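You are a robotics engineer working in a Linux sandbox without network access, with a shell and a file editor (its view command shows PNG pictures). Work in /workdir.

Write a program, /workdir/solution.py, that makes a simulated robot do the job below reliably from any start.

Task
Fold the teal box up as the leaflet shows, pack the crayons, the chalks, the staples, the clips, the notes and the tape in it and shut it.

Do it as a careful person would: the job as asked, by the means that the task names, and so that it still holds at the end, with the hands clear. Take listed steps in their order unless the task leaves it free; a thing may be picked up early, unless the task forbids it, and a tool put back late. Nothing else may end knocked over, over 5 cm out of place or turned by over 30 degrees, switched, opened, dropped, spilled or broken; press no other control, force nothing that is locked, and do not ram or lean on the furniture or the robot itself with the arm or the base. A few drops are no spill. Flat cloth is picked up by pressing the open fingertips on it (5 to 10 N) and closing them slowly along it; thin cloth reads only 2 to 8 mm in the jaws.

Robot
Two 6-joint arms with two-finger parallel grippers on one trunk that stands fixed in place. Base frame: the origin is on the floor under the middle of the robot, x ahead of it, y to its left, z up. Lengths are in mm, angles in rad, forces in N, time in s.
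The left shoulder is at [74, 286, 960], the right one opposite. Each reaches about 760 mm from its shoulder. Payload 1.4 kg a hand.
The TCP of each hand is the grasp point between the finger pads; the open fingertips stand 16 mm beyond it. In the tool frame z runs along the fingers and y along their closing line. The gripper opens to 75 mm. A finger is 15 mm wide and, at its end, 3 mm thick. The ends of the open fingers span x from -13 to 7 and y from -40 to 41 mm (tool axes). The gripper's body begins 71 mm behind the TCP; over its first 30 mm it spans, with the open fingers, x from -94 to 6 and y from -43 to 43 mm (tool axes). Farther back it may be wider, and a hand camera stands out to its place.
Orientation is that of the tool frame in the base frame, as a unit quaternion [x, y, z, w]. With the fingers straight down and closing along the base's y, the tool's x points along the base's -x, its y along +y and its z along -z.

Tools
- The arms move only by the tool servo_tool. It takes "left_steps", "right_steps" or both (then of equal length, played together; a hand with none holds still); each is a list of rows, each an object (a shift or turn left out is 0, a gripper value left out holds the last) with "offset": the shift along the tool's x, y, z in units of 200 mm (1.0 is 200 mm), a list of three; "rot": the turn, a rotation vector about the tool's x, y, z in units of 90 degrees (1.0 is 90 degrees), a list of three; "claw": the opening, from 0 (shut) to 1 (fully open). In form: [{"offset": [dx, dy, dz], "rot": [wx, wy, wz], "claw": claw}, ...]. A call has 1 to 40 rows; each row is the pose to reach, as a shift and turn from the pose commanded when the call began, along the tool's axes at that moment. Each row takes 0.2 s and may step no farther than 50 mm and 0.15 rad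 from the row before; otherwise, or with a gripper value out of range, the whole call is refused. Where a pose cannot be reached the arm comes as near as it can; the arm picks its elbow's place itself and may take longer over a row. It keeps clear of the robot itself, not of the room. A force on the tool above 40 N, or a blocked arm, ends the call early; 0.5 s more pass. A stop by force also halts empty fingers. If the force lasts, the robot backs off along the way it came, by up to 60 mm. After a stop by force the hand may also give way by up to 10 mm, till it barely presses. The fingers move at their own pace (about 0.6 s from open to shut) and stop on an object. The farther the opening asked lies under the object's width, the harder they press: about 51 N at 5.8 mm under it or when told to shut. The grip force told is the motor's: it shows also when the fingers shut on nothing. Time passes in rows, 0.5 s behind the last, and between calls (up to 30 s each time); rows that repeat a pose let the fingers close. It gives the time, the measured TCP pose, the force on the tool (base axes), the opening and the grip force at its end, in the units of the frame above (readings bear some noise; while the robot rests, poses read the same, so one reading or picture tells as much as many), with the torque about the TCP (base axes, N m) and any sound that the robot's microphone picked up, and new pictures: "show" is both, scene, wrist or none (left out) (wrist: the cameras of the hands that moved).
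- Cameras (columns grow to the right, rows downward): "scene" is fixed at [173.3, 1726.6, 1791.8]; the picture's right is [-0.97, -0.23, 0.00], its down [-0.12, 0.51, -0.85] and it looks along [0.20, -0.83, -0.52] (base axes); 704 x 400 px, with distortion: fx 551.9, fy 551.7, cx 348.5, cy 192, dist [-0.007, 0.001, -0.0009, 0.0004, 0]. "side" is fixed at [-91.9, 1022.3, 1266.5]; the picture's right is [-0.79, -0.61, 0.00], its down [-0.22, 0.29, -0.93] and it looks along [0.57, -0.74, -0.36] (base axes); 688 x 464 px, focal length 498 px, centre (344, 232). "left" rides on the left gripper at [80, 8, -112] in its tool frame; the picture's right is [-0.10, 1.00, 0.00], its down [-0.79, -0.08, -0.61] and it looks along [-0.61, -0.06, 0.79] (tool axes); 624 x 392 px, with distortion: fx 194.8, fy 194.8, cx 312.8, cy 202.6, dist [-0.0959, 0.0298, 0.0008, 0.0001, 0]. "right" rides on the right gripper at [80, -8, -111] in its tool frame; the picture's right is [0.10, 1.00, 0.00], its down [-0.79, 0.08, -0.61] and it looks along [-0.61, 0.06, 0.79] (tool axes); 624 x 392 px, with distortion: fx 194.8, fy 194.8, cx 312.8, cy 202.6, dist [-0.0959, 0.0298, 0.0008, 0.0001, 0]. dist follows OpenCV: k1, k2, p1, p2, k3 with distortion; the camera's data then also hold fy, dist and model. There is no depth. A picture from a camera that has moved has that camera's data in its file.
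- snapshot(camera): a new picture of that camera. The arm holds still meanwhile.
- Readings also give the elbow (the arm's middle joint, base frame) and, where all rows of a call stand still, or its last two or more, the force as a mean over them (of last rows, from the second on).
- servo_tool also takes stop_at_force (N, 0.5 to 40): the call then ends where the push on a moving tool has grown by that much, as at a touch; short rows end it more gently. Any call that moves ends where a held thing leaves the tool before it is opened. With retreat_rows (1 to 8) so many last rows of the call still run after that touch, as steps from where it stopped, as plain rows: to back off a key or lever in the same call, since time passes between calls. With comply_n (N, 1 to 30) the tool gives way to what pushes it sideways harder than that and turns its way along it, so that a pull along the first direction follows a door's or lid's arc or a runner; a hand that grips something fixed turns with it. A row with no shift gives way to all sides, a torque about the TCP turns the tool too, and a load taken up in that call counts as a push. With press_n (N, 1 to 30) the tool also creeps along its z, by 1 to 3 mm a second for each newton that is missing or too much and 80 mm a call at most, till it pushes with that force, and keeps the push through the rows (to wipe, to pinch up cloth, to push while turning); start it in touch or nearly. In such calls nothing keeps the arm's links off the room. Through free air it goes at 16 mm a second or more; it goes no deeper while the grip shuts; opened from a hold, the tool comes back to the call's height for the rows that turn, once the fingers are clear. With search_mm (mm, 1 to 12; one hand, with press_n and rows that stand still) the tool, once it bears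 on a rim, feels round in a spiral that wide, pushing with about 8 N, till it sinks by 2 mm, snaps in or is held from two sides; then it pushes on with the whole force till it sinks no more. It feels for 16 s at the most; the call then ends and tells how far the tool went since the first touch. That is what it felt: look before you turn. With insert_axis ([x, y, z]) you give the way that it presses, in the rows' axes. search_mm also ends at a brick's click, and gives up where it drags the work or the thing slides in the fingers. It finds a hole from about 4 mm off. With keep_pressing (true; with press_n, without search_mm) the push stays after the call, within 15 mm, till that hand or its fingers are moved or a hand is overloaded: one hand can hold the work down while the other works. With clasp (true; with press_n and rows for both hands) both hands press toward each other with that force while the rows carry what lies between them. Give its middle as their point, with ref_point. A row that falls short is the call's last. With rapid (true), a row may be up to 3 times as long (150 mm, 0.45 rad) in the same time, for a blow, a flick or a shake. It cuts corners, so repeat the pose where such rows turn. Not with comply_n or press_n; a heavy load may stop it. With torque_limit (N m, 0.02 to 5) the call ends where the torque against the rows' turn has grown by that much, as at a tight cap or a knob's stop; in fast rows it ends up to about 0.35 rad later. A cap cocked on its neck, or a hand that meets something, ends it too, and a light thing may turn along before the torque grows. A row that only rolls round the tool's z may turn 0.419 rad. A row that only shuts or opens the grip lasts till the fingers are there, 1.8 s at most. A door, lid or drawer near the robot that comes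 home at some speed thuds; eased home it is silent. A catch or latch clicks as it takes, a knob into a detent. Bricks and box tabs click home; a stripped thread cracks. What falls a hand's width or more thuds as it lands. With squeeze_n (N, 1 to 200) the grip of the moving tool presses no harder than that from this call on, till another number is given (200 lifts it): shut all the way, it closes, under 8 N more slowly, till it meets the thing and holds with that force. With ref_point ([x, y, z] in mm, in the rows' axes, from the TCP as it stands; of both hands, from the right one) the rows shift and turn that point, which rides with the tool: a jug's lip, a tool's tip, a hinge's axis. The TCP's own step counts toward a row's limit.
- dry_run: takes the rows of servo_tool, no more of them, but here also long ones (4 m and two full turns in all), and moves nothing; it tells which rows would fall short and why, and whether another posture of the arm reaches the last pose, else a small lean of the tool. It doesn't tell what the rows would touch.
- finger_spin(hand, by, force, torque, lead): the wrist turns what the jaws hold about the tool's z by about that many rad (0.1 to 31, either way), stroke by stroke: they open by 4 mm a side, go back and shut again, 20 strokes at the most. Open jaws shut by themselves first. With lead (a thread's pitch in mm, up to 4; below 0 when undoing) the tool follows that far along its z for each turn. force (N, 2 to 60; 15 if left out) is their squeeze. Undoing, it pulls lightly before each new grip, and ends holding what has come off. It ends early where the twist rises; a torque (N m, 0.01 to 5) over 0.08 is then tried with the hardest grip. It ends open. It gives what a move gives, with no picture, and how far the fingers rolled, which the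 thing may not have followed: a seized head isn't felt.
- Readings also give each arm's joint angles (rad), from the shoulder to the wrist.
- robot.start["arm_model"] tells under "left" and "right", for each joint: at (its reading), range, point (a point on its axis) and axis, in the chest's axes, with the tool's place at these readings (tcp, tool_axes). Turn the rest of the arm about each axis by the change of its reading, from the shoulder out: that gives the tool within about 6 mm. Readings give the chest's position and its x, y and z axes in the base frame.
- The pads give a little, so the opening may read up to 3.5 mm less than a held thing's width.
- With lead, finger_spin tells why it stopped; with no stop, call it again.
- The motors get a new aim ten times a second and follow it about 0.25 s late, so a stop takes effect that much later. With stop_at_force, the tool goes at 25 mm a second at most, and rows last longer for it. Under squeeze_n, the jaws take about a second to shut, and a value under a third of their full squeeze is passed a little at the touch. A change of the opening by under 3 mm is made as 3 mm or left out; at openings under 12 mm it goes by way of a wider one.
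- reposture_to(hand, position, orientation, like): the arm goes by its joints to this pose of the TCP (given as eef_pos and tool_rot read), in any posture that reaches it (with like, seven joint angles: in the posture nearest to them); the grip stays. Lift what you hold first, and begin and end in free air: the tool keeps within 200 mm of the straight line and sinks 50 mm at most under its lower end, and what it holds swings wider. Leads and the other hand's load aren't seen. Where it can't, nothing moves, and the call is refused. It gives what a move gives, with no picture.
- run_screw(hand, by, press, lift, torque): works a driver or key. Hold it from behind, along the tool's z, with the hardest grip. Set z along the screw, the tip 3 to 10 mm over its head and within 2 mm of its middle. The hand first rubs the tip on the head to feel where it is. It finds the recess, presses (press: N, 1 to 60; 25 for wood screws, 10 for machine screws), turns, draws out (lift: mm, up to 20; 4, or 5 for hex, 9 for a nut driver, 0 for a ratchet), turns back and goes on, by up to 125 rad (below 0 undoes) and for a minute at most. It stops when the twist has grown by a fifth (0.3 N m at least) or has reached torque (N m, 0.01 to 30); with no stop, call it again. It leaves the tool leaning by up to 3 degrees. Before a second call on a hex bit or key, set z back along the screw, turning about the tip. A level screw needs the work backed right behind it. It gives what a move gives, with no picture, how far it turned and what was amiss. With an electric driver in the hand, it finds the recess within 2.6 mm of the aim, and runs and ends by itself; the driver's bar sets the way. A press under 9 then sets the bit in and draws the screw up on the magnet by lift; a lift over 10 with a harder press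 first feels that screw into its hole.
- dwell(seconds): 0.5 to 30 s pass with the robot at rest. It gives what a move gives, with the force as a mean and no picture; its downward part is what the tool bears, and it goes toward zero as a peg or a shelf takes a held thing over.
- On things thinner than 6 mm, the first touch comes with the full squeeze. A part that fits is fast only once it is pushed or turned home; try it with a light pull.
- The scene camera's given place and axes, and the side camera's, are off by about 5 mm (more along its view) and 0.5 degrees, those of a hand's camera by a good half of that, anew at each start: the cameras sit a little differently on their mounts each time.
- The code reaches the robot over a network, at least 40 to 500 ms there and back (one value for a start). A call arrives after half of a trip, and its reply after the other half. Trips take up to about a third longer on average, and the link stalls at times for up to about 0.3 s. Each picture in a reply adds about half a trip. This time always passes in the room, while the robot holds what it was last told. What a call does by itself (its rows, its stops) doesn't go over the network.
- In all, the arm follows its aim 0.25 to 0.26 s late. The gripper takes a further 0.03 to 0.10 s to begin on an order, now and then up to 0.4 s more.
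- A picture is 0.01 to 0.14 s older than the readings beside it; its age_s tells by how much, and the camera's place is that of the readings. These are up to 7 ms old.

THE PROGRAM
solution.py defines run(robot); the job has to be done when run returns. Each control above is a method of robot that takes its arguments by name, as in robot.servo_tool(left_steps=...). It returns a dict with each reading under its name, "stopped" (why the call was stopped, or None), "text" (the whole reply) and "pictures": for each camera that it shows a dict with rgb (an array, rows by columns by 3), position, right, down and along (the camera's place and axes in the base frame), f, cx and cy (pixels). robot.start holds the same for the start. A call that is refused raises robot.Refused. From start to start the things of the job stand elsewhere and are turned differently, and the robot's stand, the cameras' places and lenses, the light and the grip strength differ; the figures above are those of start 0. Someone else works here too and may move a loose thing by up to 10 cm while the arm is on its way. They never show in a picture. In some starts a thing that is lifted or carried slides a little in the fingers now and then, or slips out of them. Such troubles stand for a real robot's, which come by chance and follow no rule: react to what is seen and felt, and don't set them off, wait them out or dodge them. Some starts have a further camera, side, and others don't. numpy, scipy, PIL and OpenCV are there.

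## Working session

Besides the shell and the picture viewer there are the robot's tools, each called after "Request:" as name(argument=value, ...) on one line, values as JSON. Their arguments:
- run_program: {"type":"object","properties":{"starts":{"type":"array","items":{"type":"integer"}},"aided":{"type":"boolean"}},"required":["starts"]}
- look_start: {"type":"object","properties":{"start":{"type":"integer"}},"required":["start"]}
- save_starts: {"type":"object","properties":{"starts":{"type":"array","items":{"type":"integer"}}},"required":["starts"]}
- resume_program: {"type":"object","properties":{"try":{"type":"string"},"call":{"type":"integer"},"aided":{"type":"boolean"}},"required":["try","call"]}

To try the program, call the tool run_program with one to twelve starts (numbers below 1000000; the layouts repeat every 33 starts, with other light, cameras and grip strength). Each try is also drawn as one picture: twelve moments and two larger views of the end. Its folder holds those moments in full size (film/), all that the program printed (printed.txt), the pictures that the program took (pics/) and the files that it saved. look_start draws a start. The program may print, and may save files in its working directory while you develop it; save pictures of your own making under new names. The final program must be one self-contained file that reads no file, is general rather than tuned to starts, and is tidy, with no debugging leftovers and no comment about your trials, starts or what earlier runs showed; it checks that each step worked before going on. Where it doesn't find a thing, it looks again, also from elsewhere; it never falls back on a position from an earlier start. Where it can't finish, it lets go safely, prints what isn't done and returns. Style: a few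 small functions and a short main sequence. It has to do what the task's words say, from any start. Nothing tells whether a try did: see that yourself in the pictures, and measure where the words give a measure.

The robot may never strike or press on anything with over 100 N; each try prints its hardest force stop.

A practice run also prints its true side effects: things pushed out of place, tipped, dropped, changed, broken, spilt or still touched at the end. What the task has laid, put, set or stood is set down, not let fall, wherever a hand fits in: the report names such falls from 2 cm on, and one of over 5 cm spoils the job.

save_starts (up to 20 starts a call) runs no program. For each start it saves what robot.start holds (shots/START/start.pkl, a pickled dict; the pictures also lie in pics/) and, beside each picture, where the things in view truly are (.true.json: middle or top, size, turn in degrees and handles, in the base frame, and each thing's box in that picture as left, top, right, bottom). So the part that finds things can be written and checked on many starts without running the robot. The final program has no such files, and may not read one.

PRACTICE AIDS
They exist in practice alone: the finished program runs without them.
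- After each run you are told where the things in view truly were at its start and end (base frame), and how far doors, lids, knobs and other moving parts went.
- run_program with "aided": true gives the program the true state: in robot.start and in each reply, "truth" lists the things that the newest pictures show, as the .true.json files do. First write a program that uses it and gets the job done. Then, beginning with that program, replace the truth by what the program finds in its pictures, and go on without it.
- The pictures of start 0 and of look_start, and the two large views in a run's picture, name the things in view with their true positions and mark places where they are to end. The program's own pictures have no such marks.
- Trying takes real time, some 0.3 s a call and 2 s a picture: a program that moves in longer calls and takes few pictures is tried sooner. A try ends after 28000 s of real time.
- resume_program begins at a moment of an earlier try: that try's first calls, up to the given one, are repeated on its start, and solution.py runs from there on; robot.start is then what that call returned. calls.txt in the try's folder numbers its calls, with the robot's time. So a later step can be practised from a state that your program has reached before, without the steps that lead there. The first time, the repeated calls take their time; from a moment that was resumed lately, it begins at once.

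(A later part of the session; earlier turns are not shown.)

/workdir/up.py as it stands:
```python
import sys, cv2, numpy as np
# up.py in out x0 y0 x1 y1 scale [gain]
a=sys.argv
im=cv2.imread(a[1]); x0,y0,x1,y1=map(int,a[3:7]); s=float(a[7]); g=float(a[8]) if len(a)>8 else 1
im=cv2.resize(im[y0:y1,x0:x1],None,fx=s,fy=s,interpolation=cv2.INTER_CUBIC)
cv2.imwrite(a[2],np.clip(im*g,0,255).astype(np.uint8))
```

View /workdir/v/m0.png

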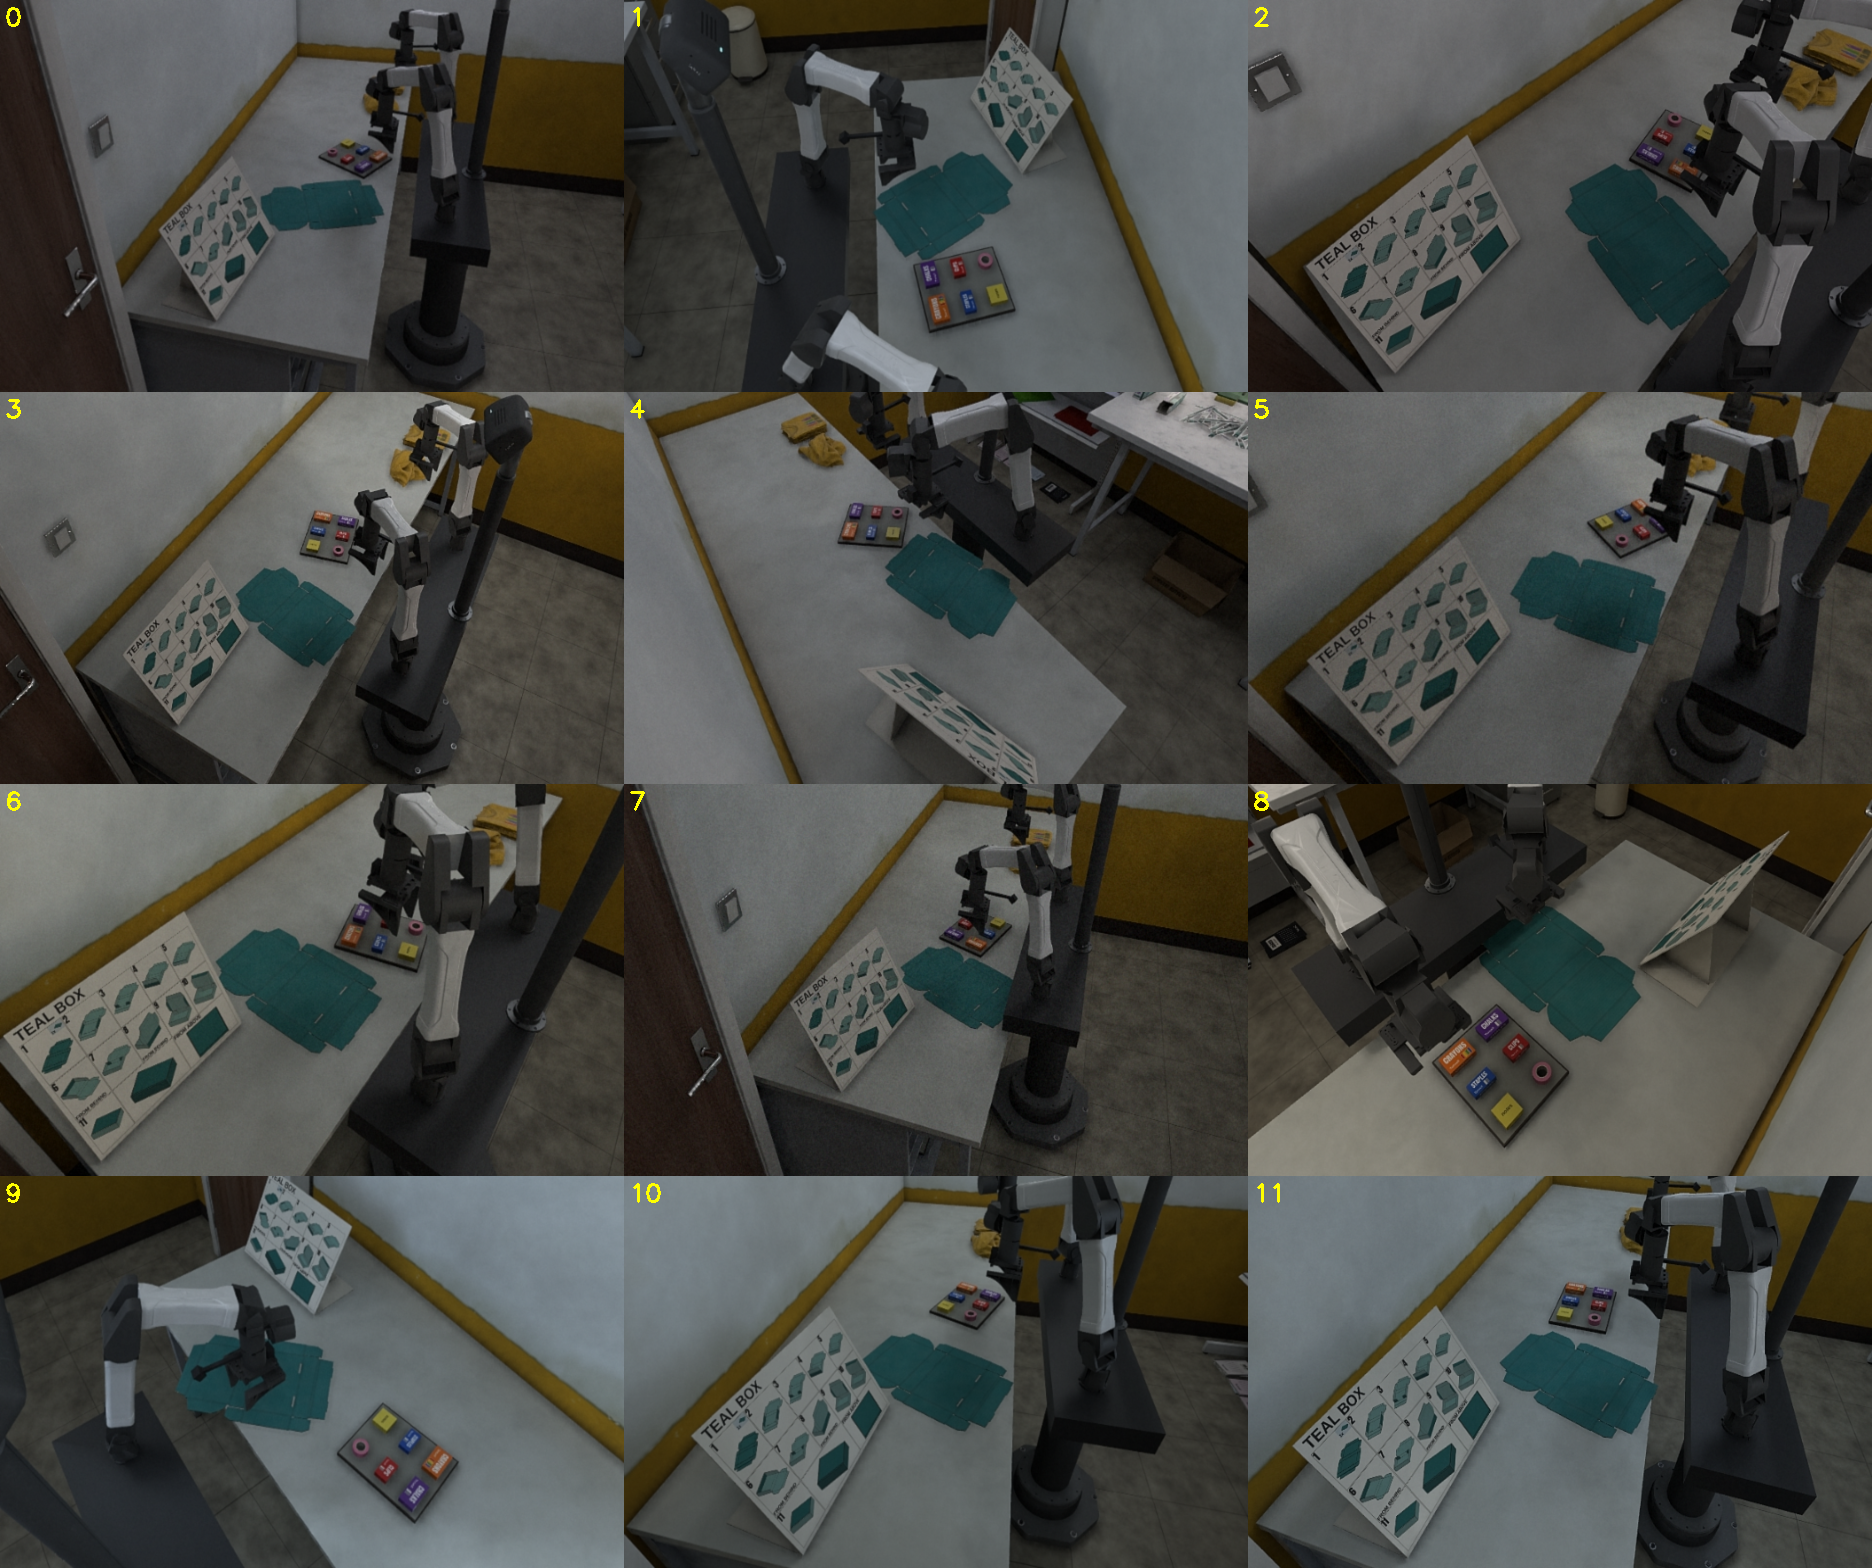

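View /workdir/v/m1.png

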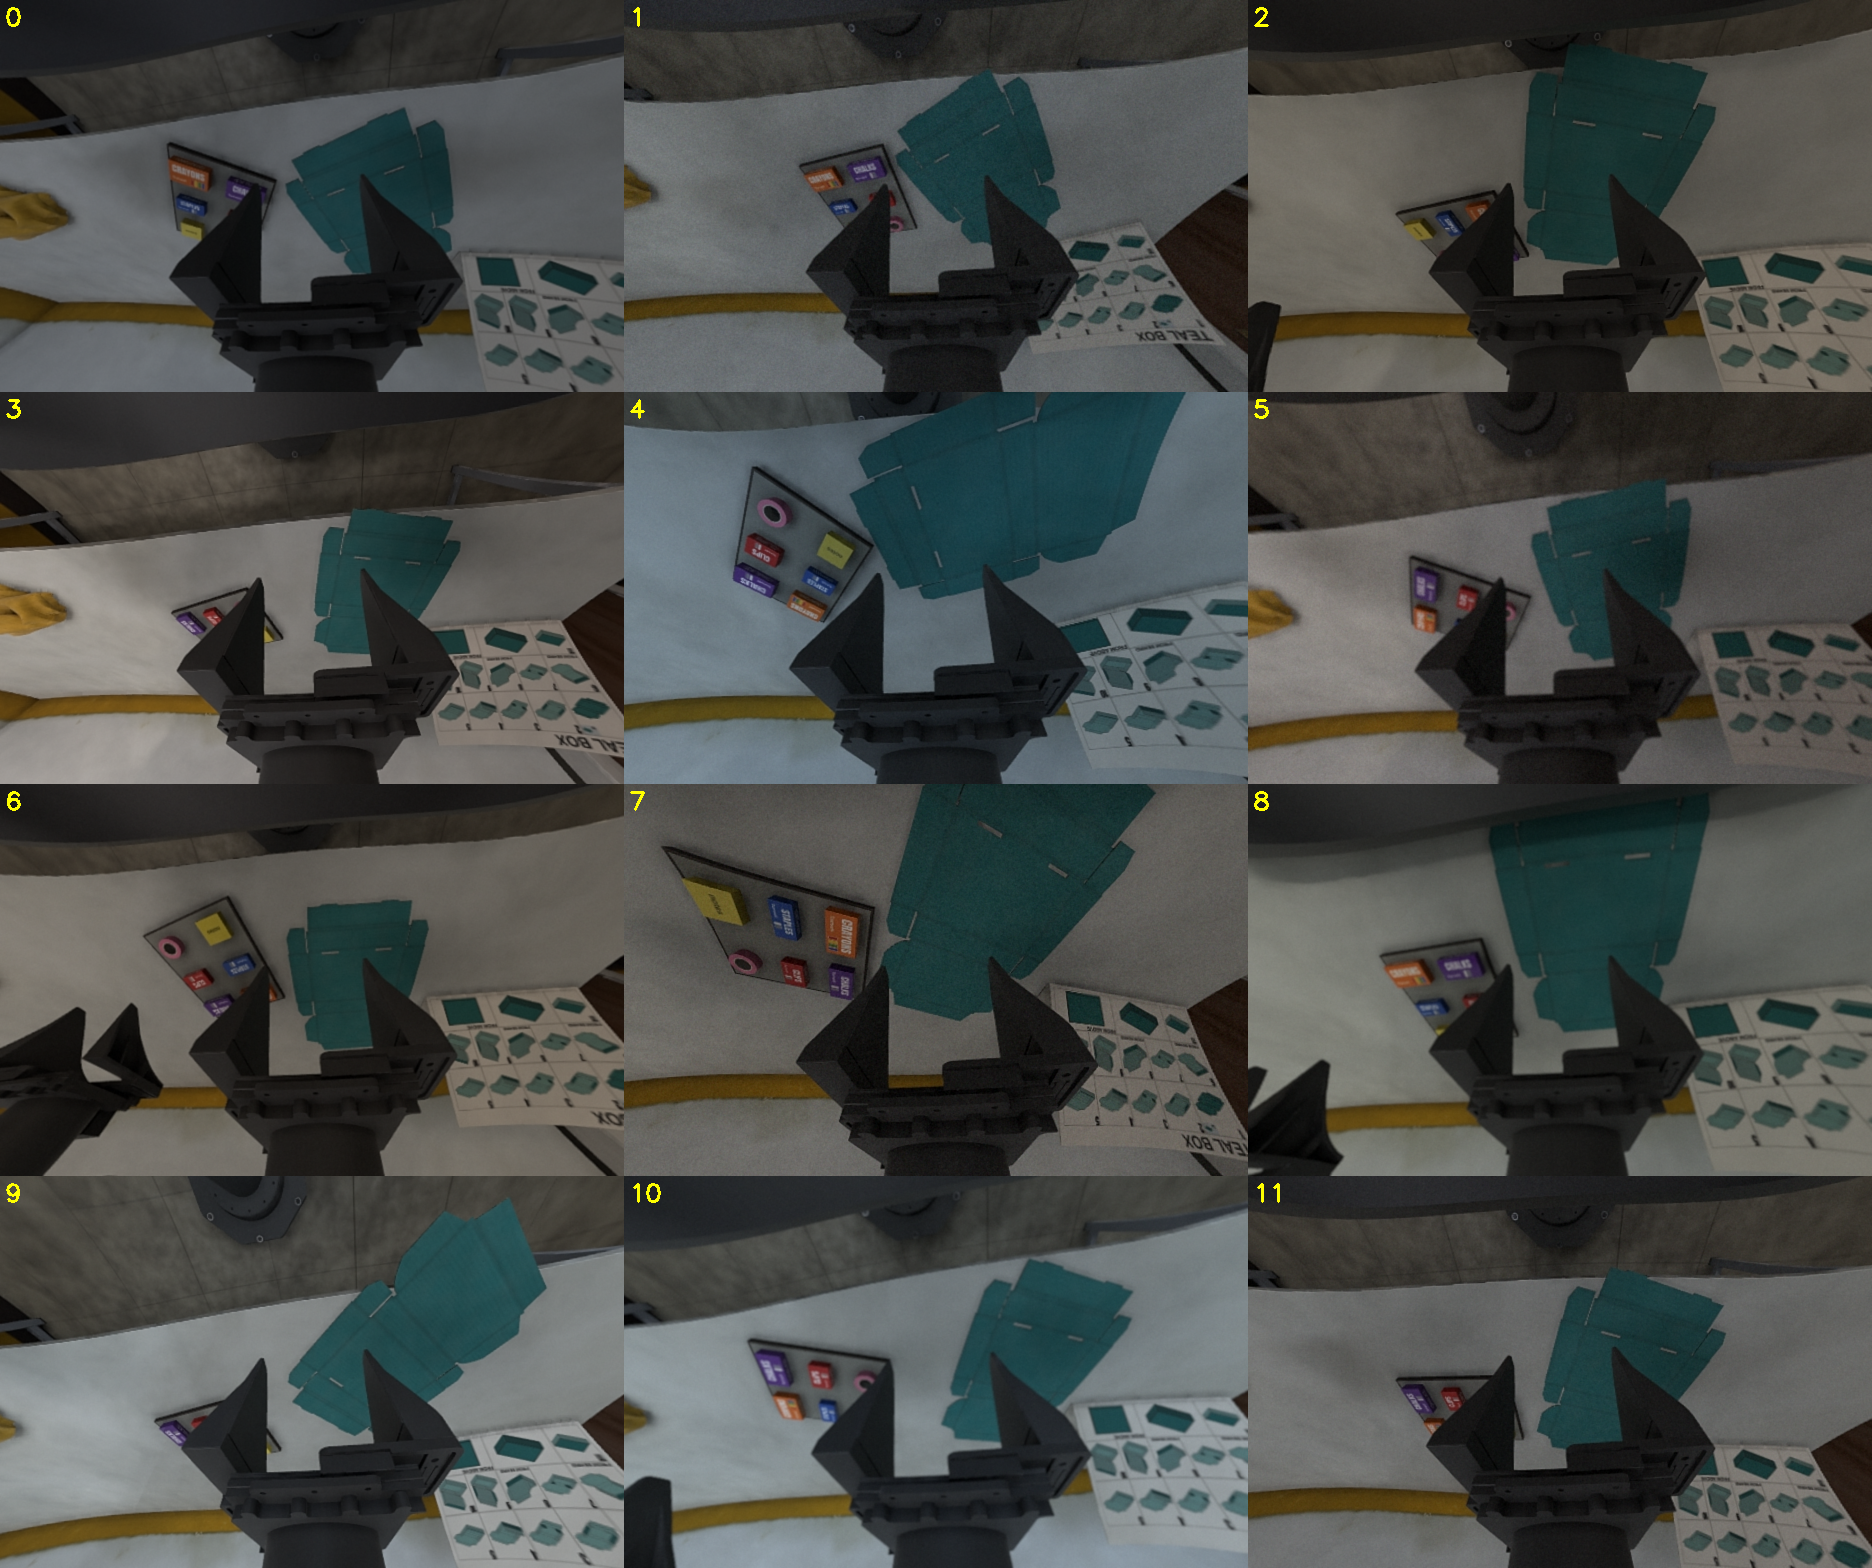

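```bash
cd /workdir; python3 - <<'E'
import json,pickle,numpy as np
from collections import defaultdict
A=defaultdict(list)
for s in range(40):
    T={}
    for c in ['scene','side','left','right']:
        try:
            for t in json.load(open(f'shots/{s}/pics/000_{c}.true.json'))['things']: T[t['name']]=t
        except FileNotFoundError: pass
    b=T['teal box']; c=np.array(b['centre']); a=np.radians(b['yaw'])
    R=np.array([[np.cos(a),-np.sin(a),0],[np.sin(a),np.cos(a),0],[0,0,1]])
    for n,t in T.items():
        if n.startswith('teal') :
            for k in ['centre','pivot','top']:
                if k in t: A[n,k].append((np.array(t[k])-c)@R)
            if 'handles' in t: A[n,'h'].append((np.array(t['handles'][0])-c)@R)
            if 'axis' in t: A[n,'axis'].append(np.array(t['axis'])@R); A[n,'so'].append(t['shut_open']+[t['now']])
    if 'yellow t-shirt' in T: print(s,T['yellow t-shirt'])
for k in sorted(A): print(k,len(A[k]),np.mean(A[k],0).round(2),np.std(A[k],0).round(1))
E
python3 up.py shots/6/pics/000_scene.png v/a.png 0 130 300 396 4.5 1.8;python3 up.py shots/2/pics/000_scene.png v/b.png 40 120 330 396 4.5 1.8
```

```text
1 {'name': 'yellow t-shirt', 'centre': [402.0, -696.0, 766.0], 'corners': [[291.0, -661.0, 745.0], [340.0, -775.0, 771.0], [501.0, -787.0, 748.0], [436.0, -586.0, 748.0]], 'top_z': 813.0, 'own_corners': [[420.0, -704.0, 741.0], [386.0, -645.0, 741.0], [364.0, -609.0, 745.0], [468.0, -769.0, 741.0]], 'lies_open': 0.24, 'neck': [402.0, -581.0, 741.0], 'box': [116, 62, 279, 190]}
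12 {'name': 'yellow t-shirt', 'centre': [402.0, -696.0, 766.0], 'corners': [[291.0, -661.0, 745.0], [340.0, -775.0, 771.0], [501.0, -787.0, 748.0], [436.0, -586.0, 748.0]], 'top_z': 813.0, 'own_corners': [[420.0, -704.0, 741.0], [386.0, -645.0, 741.0], [364.0, -609.0, 745.0], [468.0, -769.0, 741.0]], 'lies_open': 0.24, 'neck': [402.0, -581.0, 741.0], 'box': [131, 68, 286, 192]}
13 {'name': 'yellow t-shirt', 'centre': [302.0, -746.0, 766.0], 'corners': [[191.0, -711.0, 745.0], [240.0, -825.0, 771.0], [401.0, -837.0, 748.0], [336.0, -636.0, 748.0]], 'top_z': 813.0, 'own_corners': [[320.0, -754.0, 741.0], [286.0, -695.0, 741.0], [264.0, -659.0, 745.0], [368.0, -819.0, 741.0]], 'lies_open': 0.24, 'neck': [302.0, -631.0, 741.0], 'box': [4, -59, 252, 150]}
18 {'name': 'yellow t-shirt', 'centre': [403.0, -796.0, 766.0], 'corners': [[291.0, -761.0, 745.0], [340.0, -875.0, 771.0], [502.0, -887.0, 748.0], [436.0, -686.0, 748.0]], 'top_z': 813.0, 'own_corners': [[420.0, -804.0, 741.0], [386.0, -745.0, 741.0], [364.0, -709.0, 745.0], [469.0, -869.0, 741.0]], 'lies_open': 0.24, 'neck': [402.0, -681.0, 741.0], 'box': [82, 85, 242, 203]}
32 {'name': 'yellow t-shirt', 'centre': [352.0, -746.0, 766.0], 'corners': [[241.0, -711.0, 745.0], [290.0, -825.0, 771.0], [451.0, -837.0, 748.0], [386.0, -636.0, 748.0]], 'top_z': 813.0, 'own_corners': [[370.0, -754.0, 741.0], [336.0, -695.0, 741.0], [314.0, -659.0, 745.0], [418.0, -819.0, 741.0]], 'lies_open': 0.24, 'neck': [352.0, -631.0, 741.0], 'box': [73, 12, 267, 165]}
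38 {'name': 'yellow t-shirt', 'centre': [452.0, -696.0, 766.0], 'corners': [[341.0, -661.0, 745.0], [390.0, -775.0, 771.0], [551.0, -787.0, 748.0], [486.0, -586.0, 748.0]], 'top_z': 813.0, 'own_corners': [[470.0, -704.0, 741.0], [436.0, -645.0, 741.0], [414.0, -609.0, 745.0], [518.0, -769.0, 741.0]], 'lies_open': 0.24, 'neck': [452.0, -581.0, 741.0], 'box': [161, 120, 296, 221]}
('teal box', 'centre') 40 [0. 0. 0.] [0. 0. 0.]
('teal box back wall', 'axis') 28 [ 1. -0.  0.] [0. 0. 0.]
('teal box back wall', 'centre') 28 [ 0.18 96.69  0.  ] [0.6 0.5 0. ]
('teal box back wall', 'pivot') 28 [ 0.13 74.07  0.  ] [0.5 0.4 0. ]
('teal box back wall', 'so') 28 [90.  0.  0.] [0. 0. 0.]
('teal box front wall', 'axis') 40 [-1.  0.  0.] [0. 0. 0.]
('teal box front wall', 'centre') 40 [-4.000e-02 -9.675e+01  0.000e+00] [0.7 0.4 0. ]
('teal box front wall', 'pivot') 40 [-5.00e-02 -7.41e+01  0.00e+00] [0.6 0.4 0. ]
('teal box front wall', 'so') 40 [90.  0.  0.] [0. 0. 0.]
('teal box inner wall', 'axis') 37 [-1.  0.  0.] [0. 0. 0.]
('teal box inner wall', 'centre') 37 [-1.0000e-02 -1.4801e+02  0.0000e+00] [0.7 0.4 0. ]
('teal box inner wall', 'h') 37 [-8.000e-02 -1.621e+02  0.000e+00] [0.8 0.3 0. ]
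('teal box inner wall', 'pivot') 37 [-3.0000e-02 -1.2587e+02  0.0000e+00] [0.7 0.4 0. ]
('teal box inner wall', 'so') 37 [90.  0.  0.] [0. 0. 0.]
('teal box inside', 'top') 40 [0.12 1.75 2.  ] [0.4 0.5 0. ]
('teal box left back ear', 'axis') 6 [ 1. -0.  0.] [0. 0. 0.]
('teal box left back ear', 'centre') 6 [-128.77   96.26    0.  ] [0.7 1.  0. ]
('teal box left back ear', 'h') 6 [-119.62  115.29    0.  ] [0.8 1.2 0. ]
('teal box left back ear', 'pivot') 6 [-129.86   70.94    0.  ] [0.4 0.9 0. ]
('teal box left back ear', 'so') 6 [90.  0.  0.] [0. 0. 0.]
('teal box left front ear', 'axis') 26 [-1.  0.  0.] [0. 0. 0.]
('teal box left front ear', 'centre') 26 [-128.99  -99.07    0.  ] [0.5 0.8 0. ]
('teal box left front ear', 'h') 26 [-119.97 -121.32    0.  ] [0.6 0.8 0. ]
('teal box left front ear', 'pivot') 26 [-129.85  -70.56    0.  ] [0.5 0.6 0. ]
('teal box left front ear', 'so') 26 [90.  0.  0.] [0. 0. 0.]
('teal box left lid wing', 'axis') 2 [-0.  1.  0.] [0. 0. 0.]
('teal box left lid wing', 'centre') 2 [-119.26  190.72    0.  ] [1.3 0.4 0. ]
('teal box left lid wing', 'h') 2 [-130.98  201.08    0.  ] [1.2 1.2 0. ]
('teal box left lid wing', 'pivot') 2 [-101.75  187.84    0.  ] [1.  0.4 0. ]
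('teal box left lid wing', 'so') 2 [90.  0.  0.] [0. 0. 0.]
('teal box left side', 'axis') 19 [-0.  1.  0.] [0. 0. 0.]
('teal box left side', 'centre') 19 [-1.2913e+02 -3.0000e-02  0.0000e+00] [0.5 0.8 0. ]
('teal box left side', 'pivot') 19 [-106.36   -0.11    0.  ] [0.4 0.5 0. ]
('teal box left side', 'so') 19 [90.  0.  0.] [0. 0. 0.]
('teal box lid', 'axis') 2 [ 1. -0.  0.] [0. 0. 0.]
('teal box lid', 'centre') 2 [  0.46 187.9    0.  ] [1.4 0.3 0. ]
('teal box lid', 'pivot') 2 [ -0.32 118.76   0.  ] [1.  0.1 0. ]
('teal box lid', 'so') 2 [90.  0.  0.] [0. 0. 0.]
('teal box right back ear', 'axis') 25 [ 1. -0.  0.] [0. 0. 0.]
('teal box right back ear', 'centre') 25 [129.11  95.89   0.  ] [0.7 0.7 0. ]
('teal box right back ear', 'h') 25 [124.87 114.99   0.  ] [0.7 0.8 0. ]
('teal box right back ear', 'pivot') 25 [129.86  70.43   0.  ] [0.6 0.7 0. ]
('teal box right back ear', 'so') 25 [90.  0.  0.] [0. 0. 0.]
('teal box right front ear', 'axis') 35 [-1.  0.  0.] [0. 0. 0.]
('teal box right front ear', 'centre') 35 [129.05 -99.28   0.  ] [0.4 0.7 0. ]
('teal box right front ear', 'h') 35 [ 124.62 -121.62    0.  ] [0.6 0.8 0. ]
('teal box right front ear', 'pivot') 35 [129.73 -70.79   0.  ] [0.4 0.8 0. ]
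('teal box right front ear', 'so') 35 [90.  0.  0.] [0. 0. 0.]
('teal box right lid wing', 'axis') 3 [-0. -1.  0.] [0. 0. 0.]
('teal box right lid wing', 'centre') 3 [119.81 190.61   0.  ] [0.5 0.5 0. ]
('teal box right lid wing', 'h') 3 [131.66 200.37   0.  ] [0.6 0.6 0. ]
('teal box right lid wing', 'pivot') 3 [102.59 187.64   0.  ] [0.6 0.4 0. ]
('teal box right lid wing', 'so') 3 [90.  0.  0.] [0. 0. 0.]
('teal box right side', 'axis') 36 [-0. -1.  0.] [0. 0. 0.]
('teal box right side', 'centre') 36 [129.27  -0.13   0.  ] [0.4 0.9 0. ]
('teal box right side', 'pivot') 36 [106.49  -0.12   0.  ] [0.5 0.7 0. ]
('teal box right side', 'so') 36 [90.  0.  0.] [0. 0. 0.]
('teal box wall top', 'axis') 40 [-1.  0.  0.] [0. 0. 0.]
('teal box wall top', 'centre') 40 [-6.0000e-02 -1.2258e+02  0.0000e+00] [0.6 0.4 0. ]
('teal box wall top', 'pivot') 40 [ 3.0000e-02 -1.1914e+02  0.0000e+00] [0.6 0.4 0. ]
('teal box wall top', 'so') 40 [90.  0.  0.] [0. 0. 0.]
```

View /workdir/v/a.png

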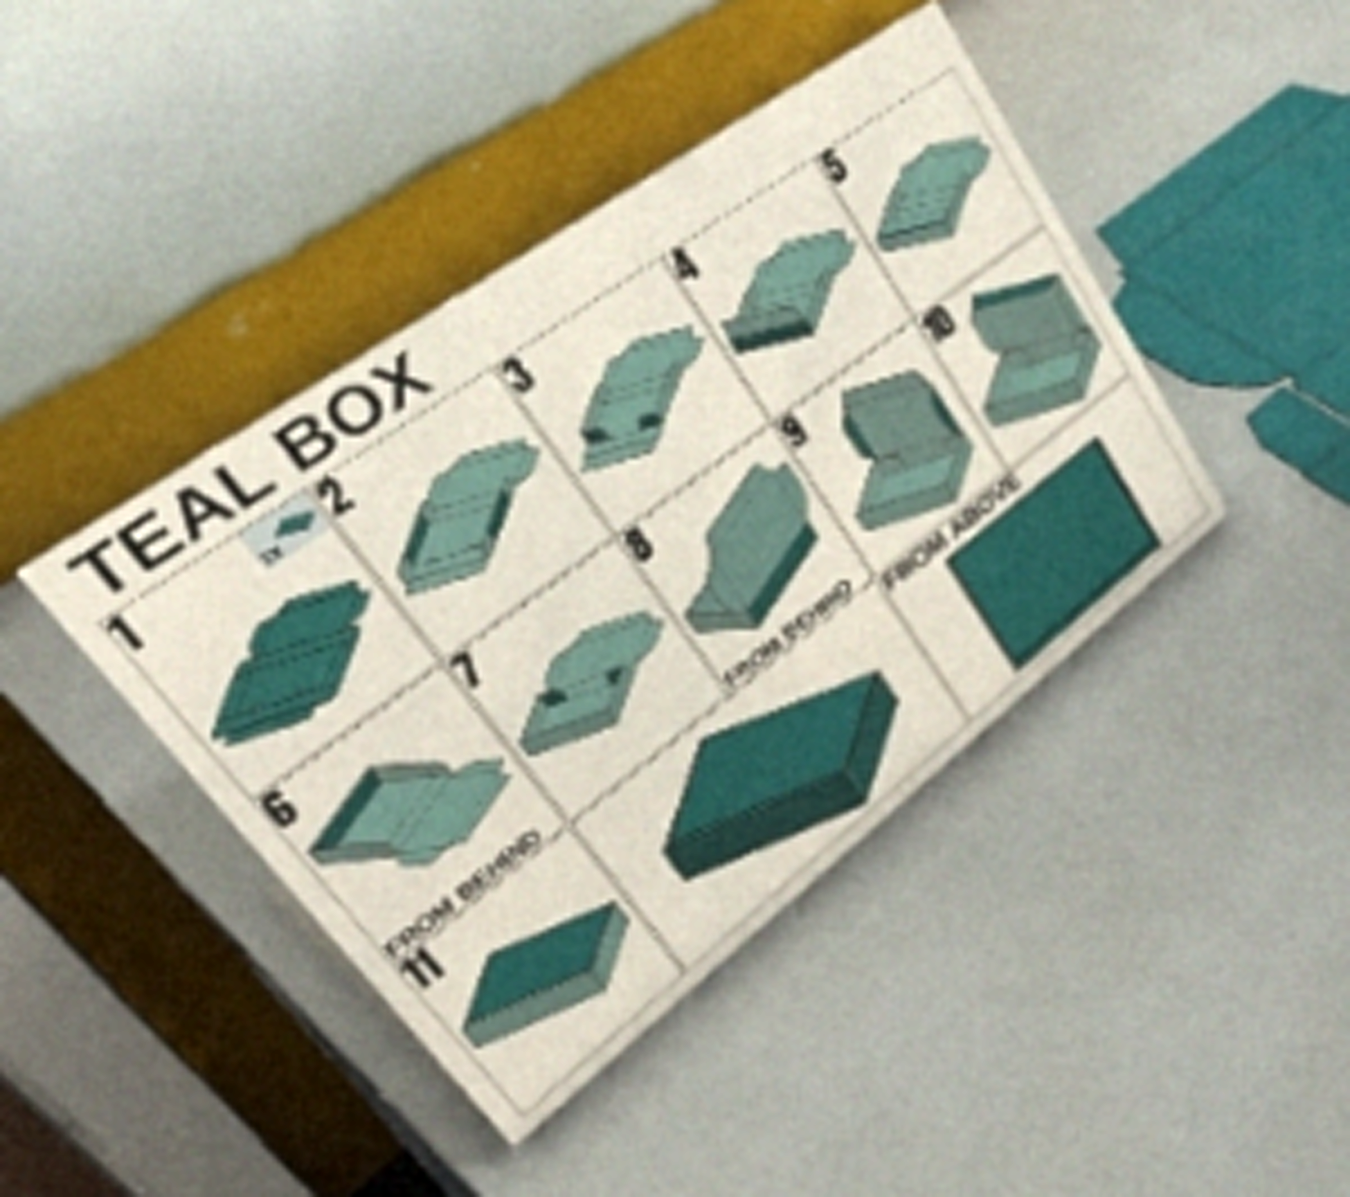

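```bash
cd /workdir; cat > solution.py <<'E'
import numpy as np, time, pickle, os, sys
from scipy.spatial.transform import Rotation as Rot

def run(robot):
    print(os.getcwd(), sys.version, os.listdir('.'), [m for m in dir(robot) if not m.startswith('_')])
    st = robot.start
    cmd = {h: (np.array(st[h+'_eef_pos']), Rot.from_quat(st[h+'_tool_rot'])) for h in ('left','right')}
    log=[]
    def move(h,p,R,claw=None,show='wrist',**kw):
        p0,R0=cmd[h]; p=np.array(p,float)
        d=R0.inv().apply(p-p0); w=(R0.inv()*R).as_rotvec()
        n=int(max(1,np.ceil(np.linalg.norm(d)/40),np.ceil(np.linalg.norm(w)/.13)))
        rows=[{'offset':list(d*(i+1)/n/200),'rot':list(w*(i+1)/n/(np.pi/2))} for i in range(n)]
        if claw is not None:
            for r in rows: r['claw']=claw
        t=time.time()
        r=robot.servo_tool(**{h+'_steps':rows},show=show,**kw)
        cmd[h]=(p,R)
        print('cmd',p,R.as_quat().round(3),'real',round(time.time()-t,2)); print(r['text'])
        log.append(r)
        return r
    down=Rot.from_quat([0,1,0,0])
    def ori(yaw,pitch): return Rot.from_euler('z',yaw,degrees=True)*Rot.from_euler('y',pitch,degrees=True)*down
    r=move('left',[450,150,950],ori(0,0),claw=0)
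    print({k:v for k,v in r.items() if k not in('pictures','text')})
    move('left',[560,150,900],ori(0,0))
    move('left',[620,180,850],ori(20,0))
    move('left',[480,130,800],ori(20,0))
    move('left',[480,130,800],ori(-70,0))
    move('left',[560,60,850],ori(-70,0))
    move('left',[480,300,900],ori(0,0))
    move('left',[400,480,950],ori(30,-50),claw=1)
    move('left',[520,560,900],ori(35,-50),show='both')
    r=robot.dry_run(left_steps=[{'offset':[0,0,3],'rot':[0,0,0]}]); print(r)
    pickle.dump(log,open('log1.pkl','wb'))
E
```

```text
(no output)
```

Request:
run_program(starts=[0], aided=true)

```text
start 0: the program ran to its end; ended at 17 s after 10 calls; force stops 0; side effects: none; picture: runs/003_start0/film.png
truly, at the start (base frame, mm): teal box middle [463.0, 122.0, 741.0], turned -69.0 degrees; crayons middle [338.0, -229.0, 761.0], turned 61.0 degrees; teal box inside top [465.0, 122.0, 743.0], turned -69.0 degrees; chalks middle [392.0, -133.0, 761.0], turned 61.0 degrees; staples middle [415.0, -272.0, 760.0], turned 61.0 degrees; clips middle [469.0, -176.0, 761.0], turned 61.0 degrees; notes middle [491.0, -315.0, 761.0], turned 61.0 degrees; tape middle [546.0, -219.0, 761.0], turned 61.0 degrees; teal box inner wall middle [325.0, 69.0, 741.0], turned to 0.0 degrees (shut 90.0, open 0.0); teal box wall top middle [349.0, 78.0, 741.0], turned to -0.0 degrees (shut 90.0, open 0.0); teal box front wall middle [373.0, 87.0, 741.0], turned to -0.0 degrees (shut 90.0, open 0.0); teal box right front ear middle [417.0, -34.0, 741.0], turned to -0.0 degrees (shut 90.0, open 0.0); teal box left front ear middle [325.0, 206.0, 741.0], turned to -0.0 degrees (shut 90.0, open 0.0); teal box right side middle [510.0, 1.0, 741.0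], turned to 0.0 degrees (shut 90.0, open 0.0); teal box left side middle [417.0, 242.0, 741.0], turned to 0.0 degrees (shut 90.0, open 0.0); order board middle [442.0, -224.0, 746.0], turned 61.0 degrees
truly, at the end (base frame, mm): teal box middle [463.0, 122.0, 741.0], turned -69.0 degrees; crayons middle [338.0, -229.0, 761.0], turned 61.0 degrees; teal box inside top [465.0, 122.0, 743.0], turned -69.0 degrees; chalks middle [392.0, -133.0, 761.0], turned 61.0 degrees; staples middle [415.0, -272.0, 760.0], turned 61.0 degrees; clips middle [469.0, -176.0, 761.0], turned 61.0 degrees; notes middle [491.0, -315.0, 761.0], turned 61.0 degrees; tape middle [546.0, -219.0, 761.0], turned 61.0 degrees; leaflet middle [764.0, 555.0, 873.0], turned -97.0 degrees; teal box left back ear middle [507.0, 276.0, 741.0], turned to 0.0 degrees (shut 90.0, open 0.0); teal box left lid wing middle [599.0, 301.0, 741.0], turned to 0.0 degrees (shut 90.0, open 0.0); teal box left side middle [417.0, 242.0, 741.0], turned to 0.0 degrees (shut 90.0, open 0.0); yellow t-shirt middle [402.0, -796.0, 766.0], its own corners (two of the hem, then the upper outer ends) [[420.0, -804.0, 741.0], [386.0, -745.0, 741.0], [364.0, -709.0, 745.0], [468.0, -869.0, 741.0]], the middle of its top edge [402.0, -681.0, 741.0], 24% lying open; teal box left front ear middle [325.0, 206.0, 741.0], turned to -0.0 degrees (shut 90.0, open 0.0); order board middle [442.0, -224.0, 746.0], turned 61.0 degrees
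truly, parts that move: teal box inner wall turns from 90 (shut) to 0 (open) degrees: 0 at the start, 0 to 0 on the way, 0 at the end; teal box wall top turns from 90 (shut) to 0 (open) degrees: -0 at the start, -0 to -0 on the way, -0 at the end; teal box front wall turns from 90 (shut) to 0 (open) degrees: -0 at the start, -0 to -0 on the way, -0 at the end; teal box right front ear turns from 90 (shut) to 0 (open) degrees: -0 at the start, -0 to -0 on the way, -0 at the end; teal box left front ear turns from 90 (shut) to 0 (open) degrees: -0 at the start, -0 to -0 on the way, -0 at the end; teal box right side turns from 90 (shut) to 0 (open) degrees: 0 at the start, 0 to 0 on the way, 0 at the end; teal box left side turns from 90 (shut) to 0 (open) degrees: 0 at the start, 0 to 0 on the way, 0 at the end; teal box back wall turns from 90 (shut) to 0 (open) degrees: -0 at the start, -0 to -0 on the way, -0 at the end
741.0], 'size': [213.0, 148.0, 3.0], 'yaw': -69.0, 'tilt': 0, 'foot_top_z': [740.0, 743.0]}, {'name': 'crayons', 'centre': [338.0, -229.0, 761.0], 'size': [75.0, 48.0, 18.0], 'yaw': 61.0, 'tilt': 0, 'foot_top_z': [752.0, 770.0]}, {'name': 'teal box inside', 'top': [465.0, 122.0, 743.0], 'size': [186.0, 111.0], 'yaw': -69.0}, {'name': 'chalks', 'centre': [392.0, -133.0, 761.0], 'size': [75.0, 44.0, 18.0], 'yaw': 61.0, 'tilt': 0, 'foot_top_z': [752.0, 770.0]}, {'name': 'staples', 'centre': [415.0, -272.0, 760.0], 'size': [62.0, 34.0, 17.0], 'yaw': 61.0, 'tilt': 0, 'foot_top_z': [752.0, 769.0]}, {'name': 'clips', 'centre': [469.0, -176.0, 761.0], 'size': [56.0, 38.0, 18.0], 'yaw': 61.0, 'tilt': 0, 'foot_top_z': [752.0, 770.0]}, {'name': 'notes', 'centre': [491.0, -315.0, 761.0], 'size': [50.0, 50.0, 18.0], 'yaw': 61.0, 'tilt': 0, 'foot_top_z': [752.0, 770.0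]}, {'name': 'tape', 'centre': [546.0, -219.0, 761.0], 'size': [44.0, 42.0, 18.0], 'yaw': 61.0, 'tilt': 0, 'foot_top_z': [752.0, 770.0]}, {'name': 'leaflet', 'centre': [764.0, 555.0, 873.0], 'size': [420.0, 193.0, 265.0], 'yaw': -97.0, 'tilt': 0, 'foot_top_z': [740.0, 1005.0]}, {'name': 'teal box left back ear', 'centre': [507.0, 276.0, 741.0], 'handles': [[528.0, 275.0, 741.0]], 'moves': 'turns', 'axis': [0.36, -0.93, 0.0], 'pivot': [483.0, 268.0, 741.0], 'now': 0.0, 'shut_open': [90.0, 0.0]}, {'name': 'teal box left lid wing', 'centre': [599.0, 301.0, 741.0], 'handles': [[604.0, 316.0, 741.0]], 'moves': 'turns', 'axis': [0.93, 0.36, 0.0], 'pivot': [603.0, 284.0, 741.0], 'now': 0.0, 'shut_open': [90.0, 0.0]}, {'name': 'teal box left side', 'centre': [417.0, 242.0, 741.0], 'moves': 'turns', 'axis': [0.93, 0.36, 0.0], 'pivot': [425.0, 221.0, 741.0], 'now': 0.0, 'shut_open': [90.0, 0.0]}, {'name': 'yellow t-shirt', 'centre': [402.0, -796.0, 766.0], 'corners': [[291.0, -761.0, 745.0], [340.0, -875.0, 771.0], [501.0, -887.0, 748.0], [436.0, -686.0, 748.0]], 'top_z': 813.0, 'own_corners': [[420.0, -804.0, 741.0], [386.0, -745.0, 741.0], [364.0, -709.0, 745.0], [468.0, -869.0, 741.0]], 'lies_open': 0.24, 'neck': [402.0, -681.0, 741.0]}, {'name': 'teal box left front ear', 'centre': [325.0, 206.0, 741.0], 'handles': [[307.0, 190.0, 741.0]], 'moves': 'turns', 'axis': [-0.36, 0.93, 0.0], 'pivot': [351.0, 217.0, 741.0], 'now': -0.0, 'shut_open': [90.0, 0.0]}, {'name': 'order board', 'centre': [442.0, -224.0, 746.0], 'size': [210.0, 260.0, 12.0], 'yaw': 61.0, 'tilt': 0, 'foot_top_z': [740.0, 752.0]}], 'pictures': {}}
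```

```bash
cd /workdir; ls -R runs | head -50; cat runs/003_start0/calls.txt | cut -c1-200; cut -c1-420 runs/003_start0/printed.txt | head -42; grep -E '^cmd|left_eef|left_tool|left_wrist_f' runs/003_start0/printed.txt | cut -c1-200; tail -1 runs/003_start0/printed.txt | cut -c1-900
```

```text
runs:
003_start0

runs/003_start0:
calls.txt
film
film.png
log1.pkl
pics
printed.txt
solution.py

runs/003_start0/film:
00_0s.png
01_0s.png
02_6s.png
03_6s.png
04_6s.png
05_13s.png
06_13s.png
07_17s.png
08_17s.png
09_17s.png
10_17s.png
11_17s.png

runs/003_start0/pics:
000_left.json
000_left.png
000_right.json
000_right.png
000_scene.json
000_scene.png
000_side.json
000_side.png
001_left.json
001_left.png
002_left.json
002_left.png
003_left.json
003_left.png
004_left.json
004_left.png
006_left.json
006_left.png
007_left.json
007_left.png
008_left.json
008_left.png
010_left.json
1 2.0 s servo_tool
2 2.9 s servo_tool
3 4.2 s servo_tool
4 5.7 s servo_tool
5 9.0 s servo_tool
6 10.3 s servo_tool
7 13.0 s servo_tool
8 15.3 s servo_tool
9 16.9 s servo_tool
10 17.2 s dry_run
/workdir/runs/003_start0 3.13.15 (main, Aug  5 2026, 12:25:43) [GCC 15.3.0] ['.link', 'solution.py', 'printed.txt', 'pics'] ['Refused', 'start']
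cmd [450. 150. 950.] [0. 1. 0. 0.] real 2.13
time_s: 2.0
left_eef_pos: [452.1, 148.7, 956.4]
left_tool_rot: [-0.003, 1.0, -0.003, 0.011]
left_wrist_force: [3.2, -0.9, 2.4]
left_torque: [0.02, 0.02, 0.02]
left_opening: 0.0
left_gripper_force: 39.2
left_joint angles: [0.333, 0.799, 0.0, 0.798, 1.522, 1.573, 0.34]
left_elbow: [258.2, 231.0, 1144.0]
right_eef_pos: [220.0, -506.0, 1017.6]
right_tool_rot: [0.002, 1.0, -0.007, -0.001]
right_wrist_force: [-0.2, -1.4, -0.7]
right_torque: [-0.02, -0.02, 0.0]
right_opening: 75.1
right_gripper_force: 0.0
right_joint angles: [-0.785, 0.068, 0.0, 1.606, 1.459, 1.581, -0.78]
right_elbow: [87.1, -327.0, 1222.9]
left joints allow a turn about the tool's z of: [2.443, -1.745]
chest position: [0.1, -0.1, 960.1]
chest axes: [[1.0, 0.0, 0.0], [0.0, 1.0, 0.0], [0.0, 0.0, 1.0]]
{'stopped': None, 'time_s': 2.0, 'left_eef_pos': [452.1, 148.7, 956.4], 'left_tool_rot': [-0.003, 1.0, -0.003, 0.011], 'left_wrist_force': [3.2, -0.9, 2.4], 'left_torque': [0.02, 0.02, 0.02], 'left_opening': 0.0, 'left_gripper_force': 39.2, 'left_joint angles': [0.333, 0.799, 0.0, 0.798, 1.522, 1.573, 0.34], 'left_elbow': [258.2, 231.0, 1144.0], 'right_eef_pos': [220.0, -506.0, 1017.6], 'right_tool_rot': [0.002, 1.0,
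cmd [560. 150. 900.] [0. 1. 0. 0.] real 1.1
time_s: 2.9
left_eef_pos: [456.6, 149.6, 945.7]
left_tool_rot: [0.0, 1.0, 0.0, 0.002]
left_wrist_force: [-3.6, 0.8, -0.8]
left_torque: [-0.01, 0.01, 0.03]
left_opening: 0.0
left_gripper_force: 38.1
left_joint angles: [0.33, 0.848, 0.0, 0.757, 1.534, 1.573, 0.33]
left_elbow: [265.9, 228.9, 1135.2]
left hand out of reach, approached as far as the arm can: row 1 (row 1: joint 4 at its end (1 is at the shoulder); short by 19.0 mm and 0.0 rad)
right_eef_pos: [220.0, -505.9, 1017.6]
right_tool_rot: [0.002, 1.0, -0.007, -0.001]
right_wrist_force: [0.0, 0.2, -0.1]
right_torque: [0.0, 0.0, 0.0]
right_opening: 75.1
right_gripper_force: 0.1
right_joint angles: [-0.785, 0.068, 0.0, 1.606, 1.459, 1.581, -0.78]
right_elbow: [87.1, -327.0, 1222.9]
cmd [450. 150. 950.] [0. 1. 0. 0.] real 2.13
left_eef_pos: [452.1, 148.7, 956.4]
left_tool_rot: [-0.003, 1.0, -0.003, 0.011]
left_wrist_force: [3.2, -0.9, 2.4]
{'stopped': None, 'time_s': 2.0, 'left_eef_pos': [452.1, 148.7, 956.4], 'left_tool_rot': [-0.003, 1.0, -0.003, 0.011], 'left_wrist_force': [3.2, -0.9, 2.4], 'left_torque': [0.02, 0.02, 0.02], 'left_op
cmd [560. 150. 900.] [0. 1. 0. 0.] real 1.1
left_eef_pos: [456.6, 149.6, 945.7]
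left_tool_rot: [0.0, 1.0, 0.0, 0.002]
left_wrist_force: [-3.6, 0.8, -0.8]
cmd [620. 180. 850.] [-0.174  0.985  0.     0.   ] real 1.41
left_eef_pos: [503.1, 174.9, 910.4]
left_tool_rot: [-0.131, 0.991, -0.004, 0.013]
left_wrist_force: [3.0, -1.1, 1.4]
cmd [480. 130. 800.] [-0.174  0.985  0.     0.   ] real 1.6
left_eef_pos: [365.6, 136.2, 854.3]
left_tool_rot: [-0.134, 0.991, -0.005, 0.008]
left_wrist_force: [2.3, -0.9, 0.0]
cmd [480. 130. 800.] [0.574 0.819 0.    0.   ] real 3.17
left_eef_pos: [362.4, 134.9, 850.6]
left_tool_rot: [0.599, 0.801, 0.0, 0.0]
left_wrist_force: [2.7, -1.2, -1.0]
cmd [560.  60. 850.] [0.574 0.819 0.    0.   ] real 1.42
left_eef_pos: [437.3, 62.7, 911.7]
left_tool_rot: [0.604, 0.797, 0.0, 0.011]
left_wrist_force: [-4.8, 3.5, -1.4]
cmd [480. 300. 900.] [0. 1. 0. 0.] real 2.3
left_eef_pos: [377.9, 304.2, 951.4]
left_tool_rot: [0.043, 0.999, 0.0, 0.006]
left_wrist_force: [3.4, -0.9, 0.8]
cmd [400. 480. 950.] [-0.235  0.875  0.109  0.408] real 2.17
left_eef_pos: [306.1, 489.3, 1003.1]
left_tool_rot: [-0.207, 0.883, 0.091, 0.411]
left_wrist_force: [1.6, 1.3, 0.9]
cmd [520. 560. 900.] [-0.273  0.864  0.127  0.403] real 2.03
left_eef_pos: [426.9, 556.8, 952.4]
left_tool_rot: [-0.24, 0.875, 0.108, 0.405]
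left_wrist_force: [-0.9, -0.1, -0.4]
{'stopped': None, 'text': 'left hand would fall short: row 1 (row 1: the arm is stretched; short by 289.0 mm and 0.0 rad; no clear posture reaches the last pose from here)', 'left hand would fall short': 'row 1 (row 1: the arm is stretched; short by 289.0 mm and 0.0 rad; no clear posture reaches the last pose from here)', 'truth': [{'name': 'teal box', 'centre': [463.0, 122.0, 741.0], 'size': [213.0, 148.0, 3.0], 'yaw': -69.0, 'tilt': 0, 'foot_top_z': [740.0, 743.0]}, {'name': 'crayons', 'centre': [338.0, -229.0, 761.0], 'size': [75.0, 48.0, 18.0], 'yaw': 61.0, 'tilt': 0, 'foot_top_z': [752.0, 770.0]}, {'name': 'teal box inside', 'top': [465.0, 122.0, 743.0], 'size': [186.0, 111.0], 'yaw': -69.0}, {'name': 'chalks', 'centre': [392.0, -133.0, 761.0], 'size': [75.0, 44.0, 18.0], 'yaw': 61.0, 'tilt': 0, 'foot_top_z': [752.0, 770.0]}, {'name': 'staples', 'centre': [415.0, -272.0, 760.0], 'si
```

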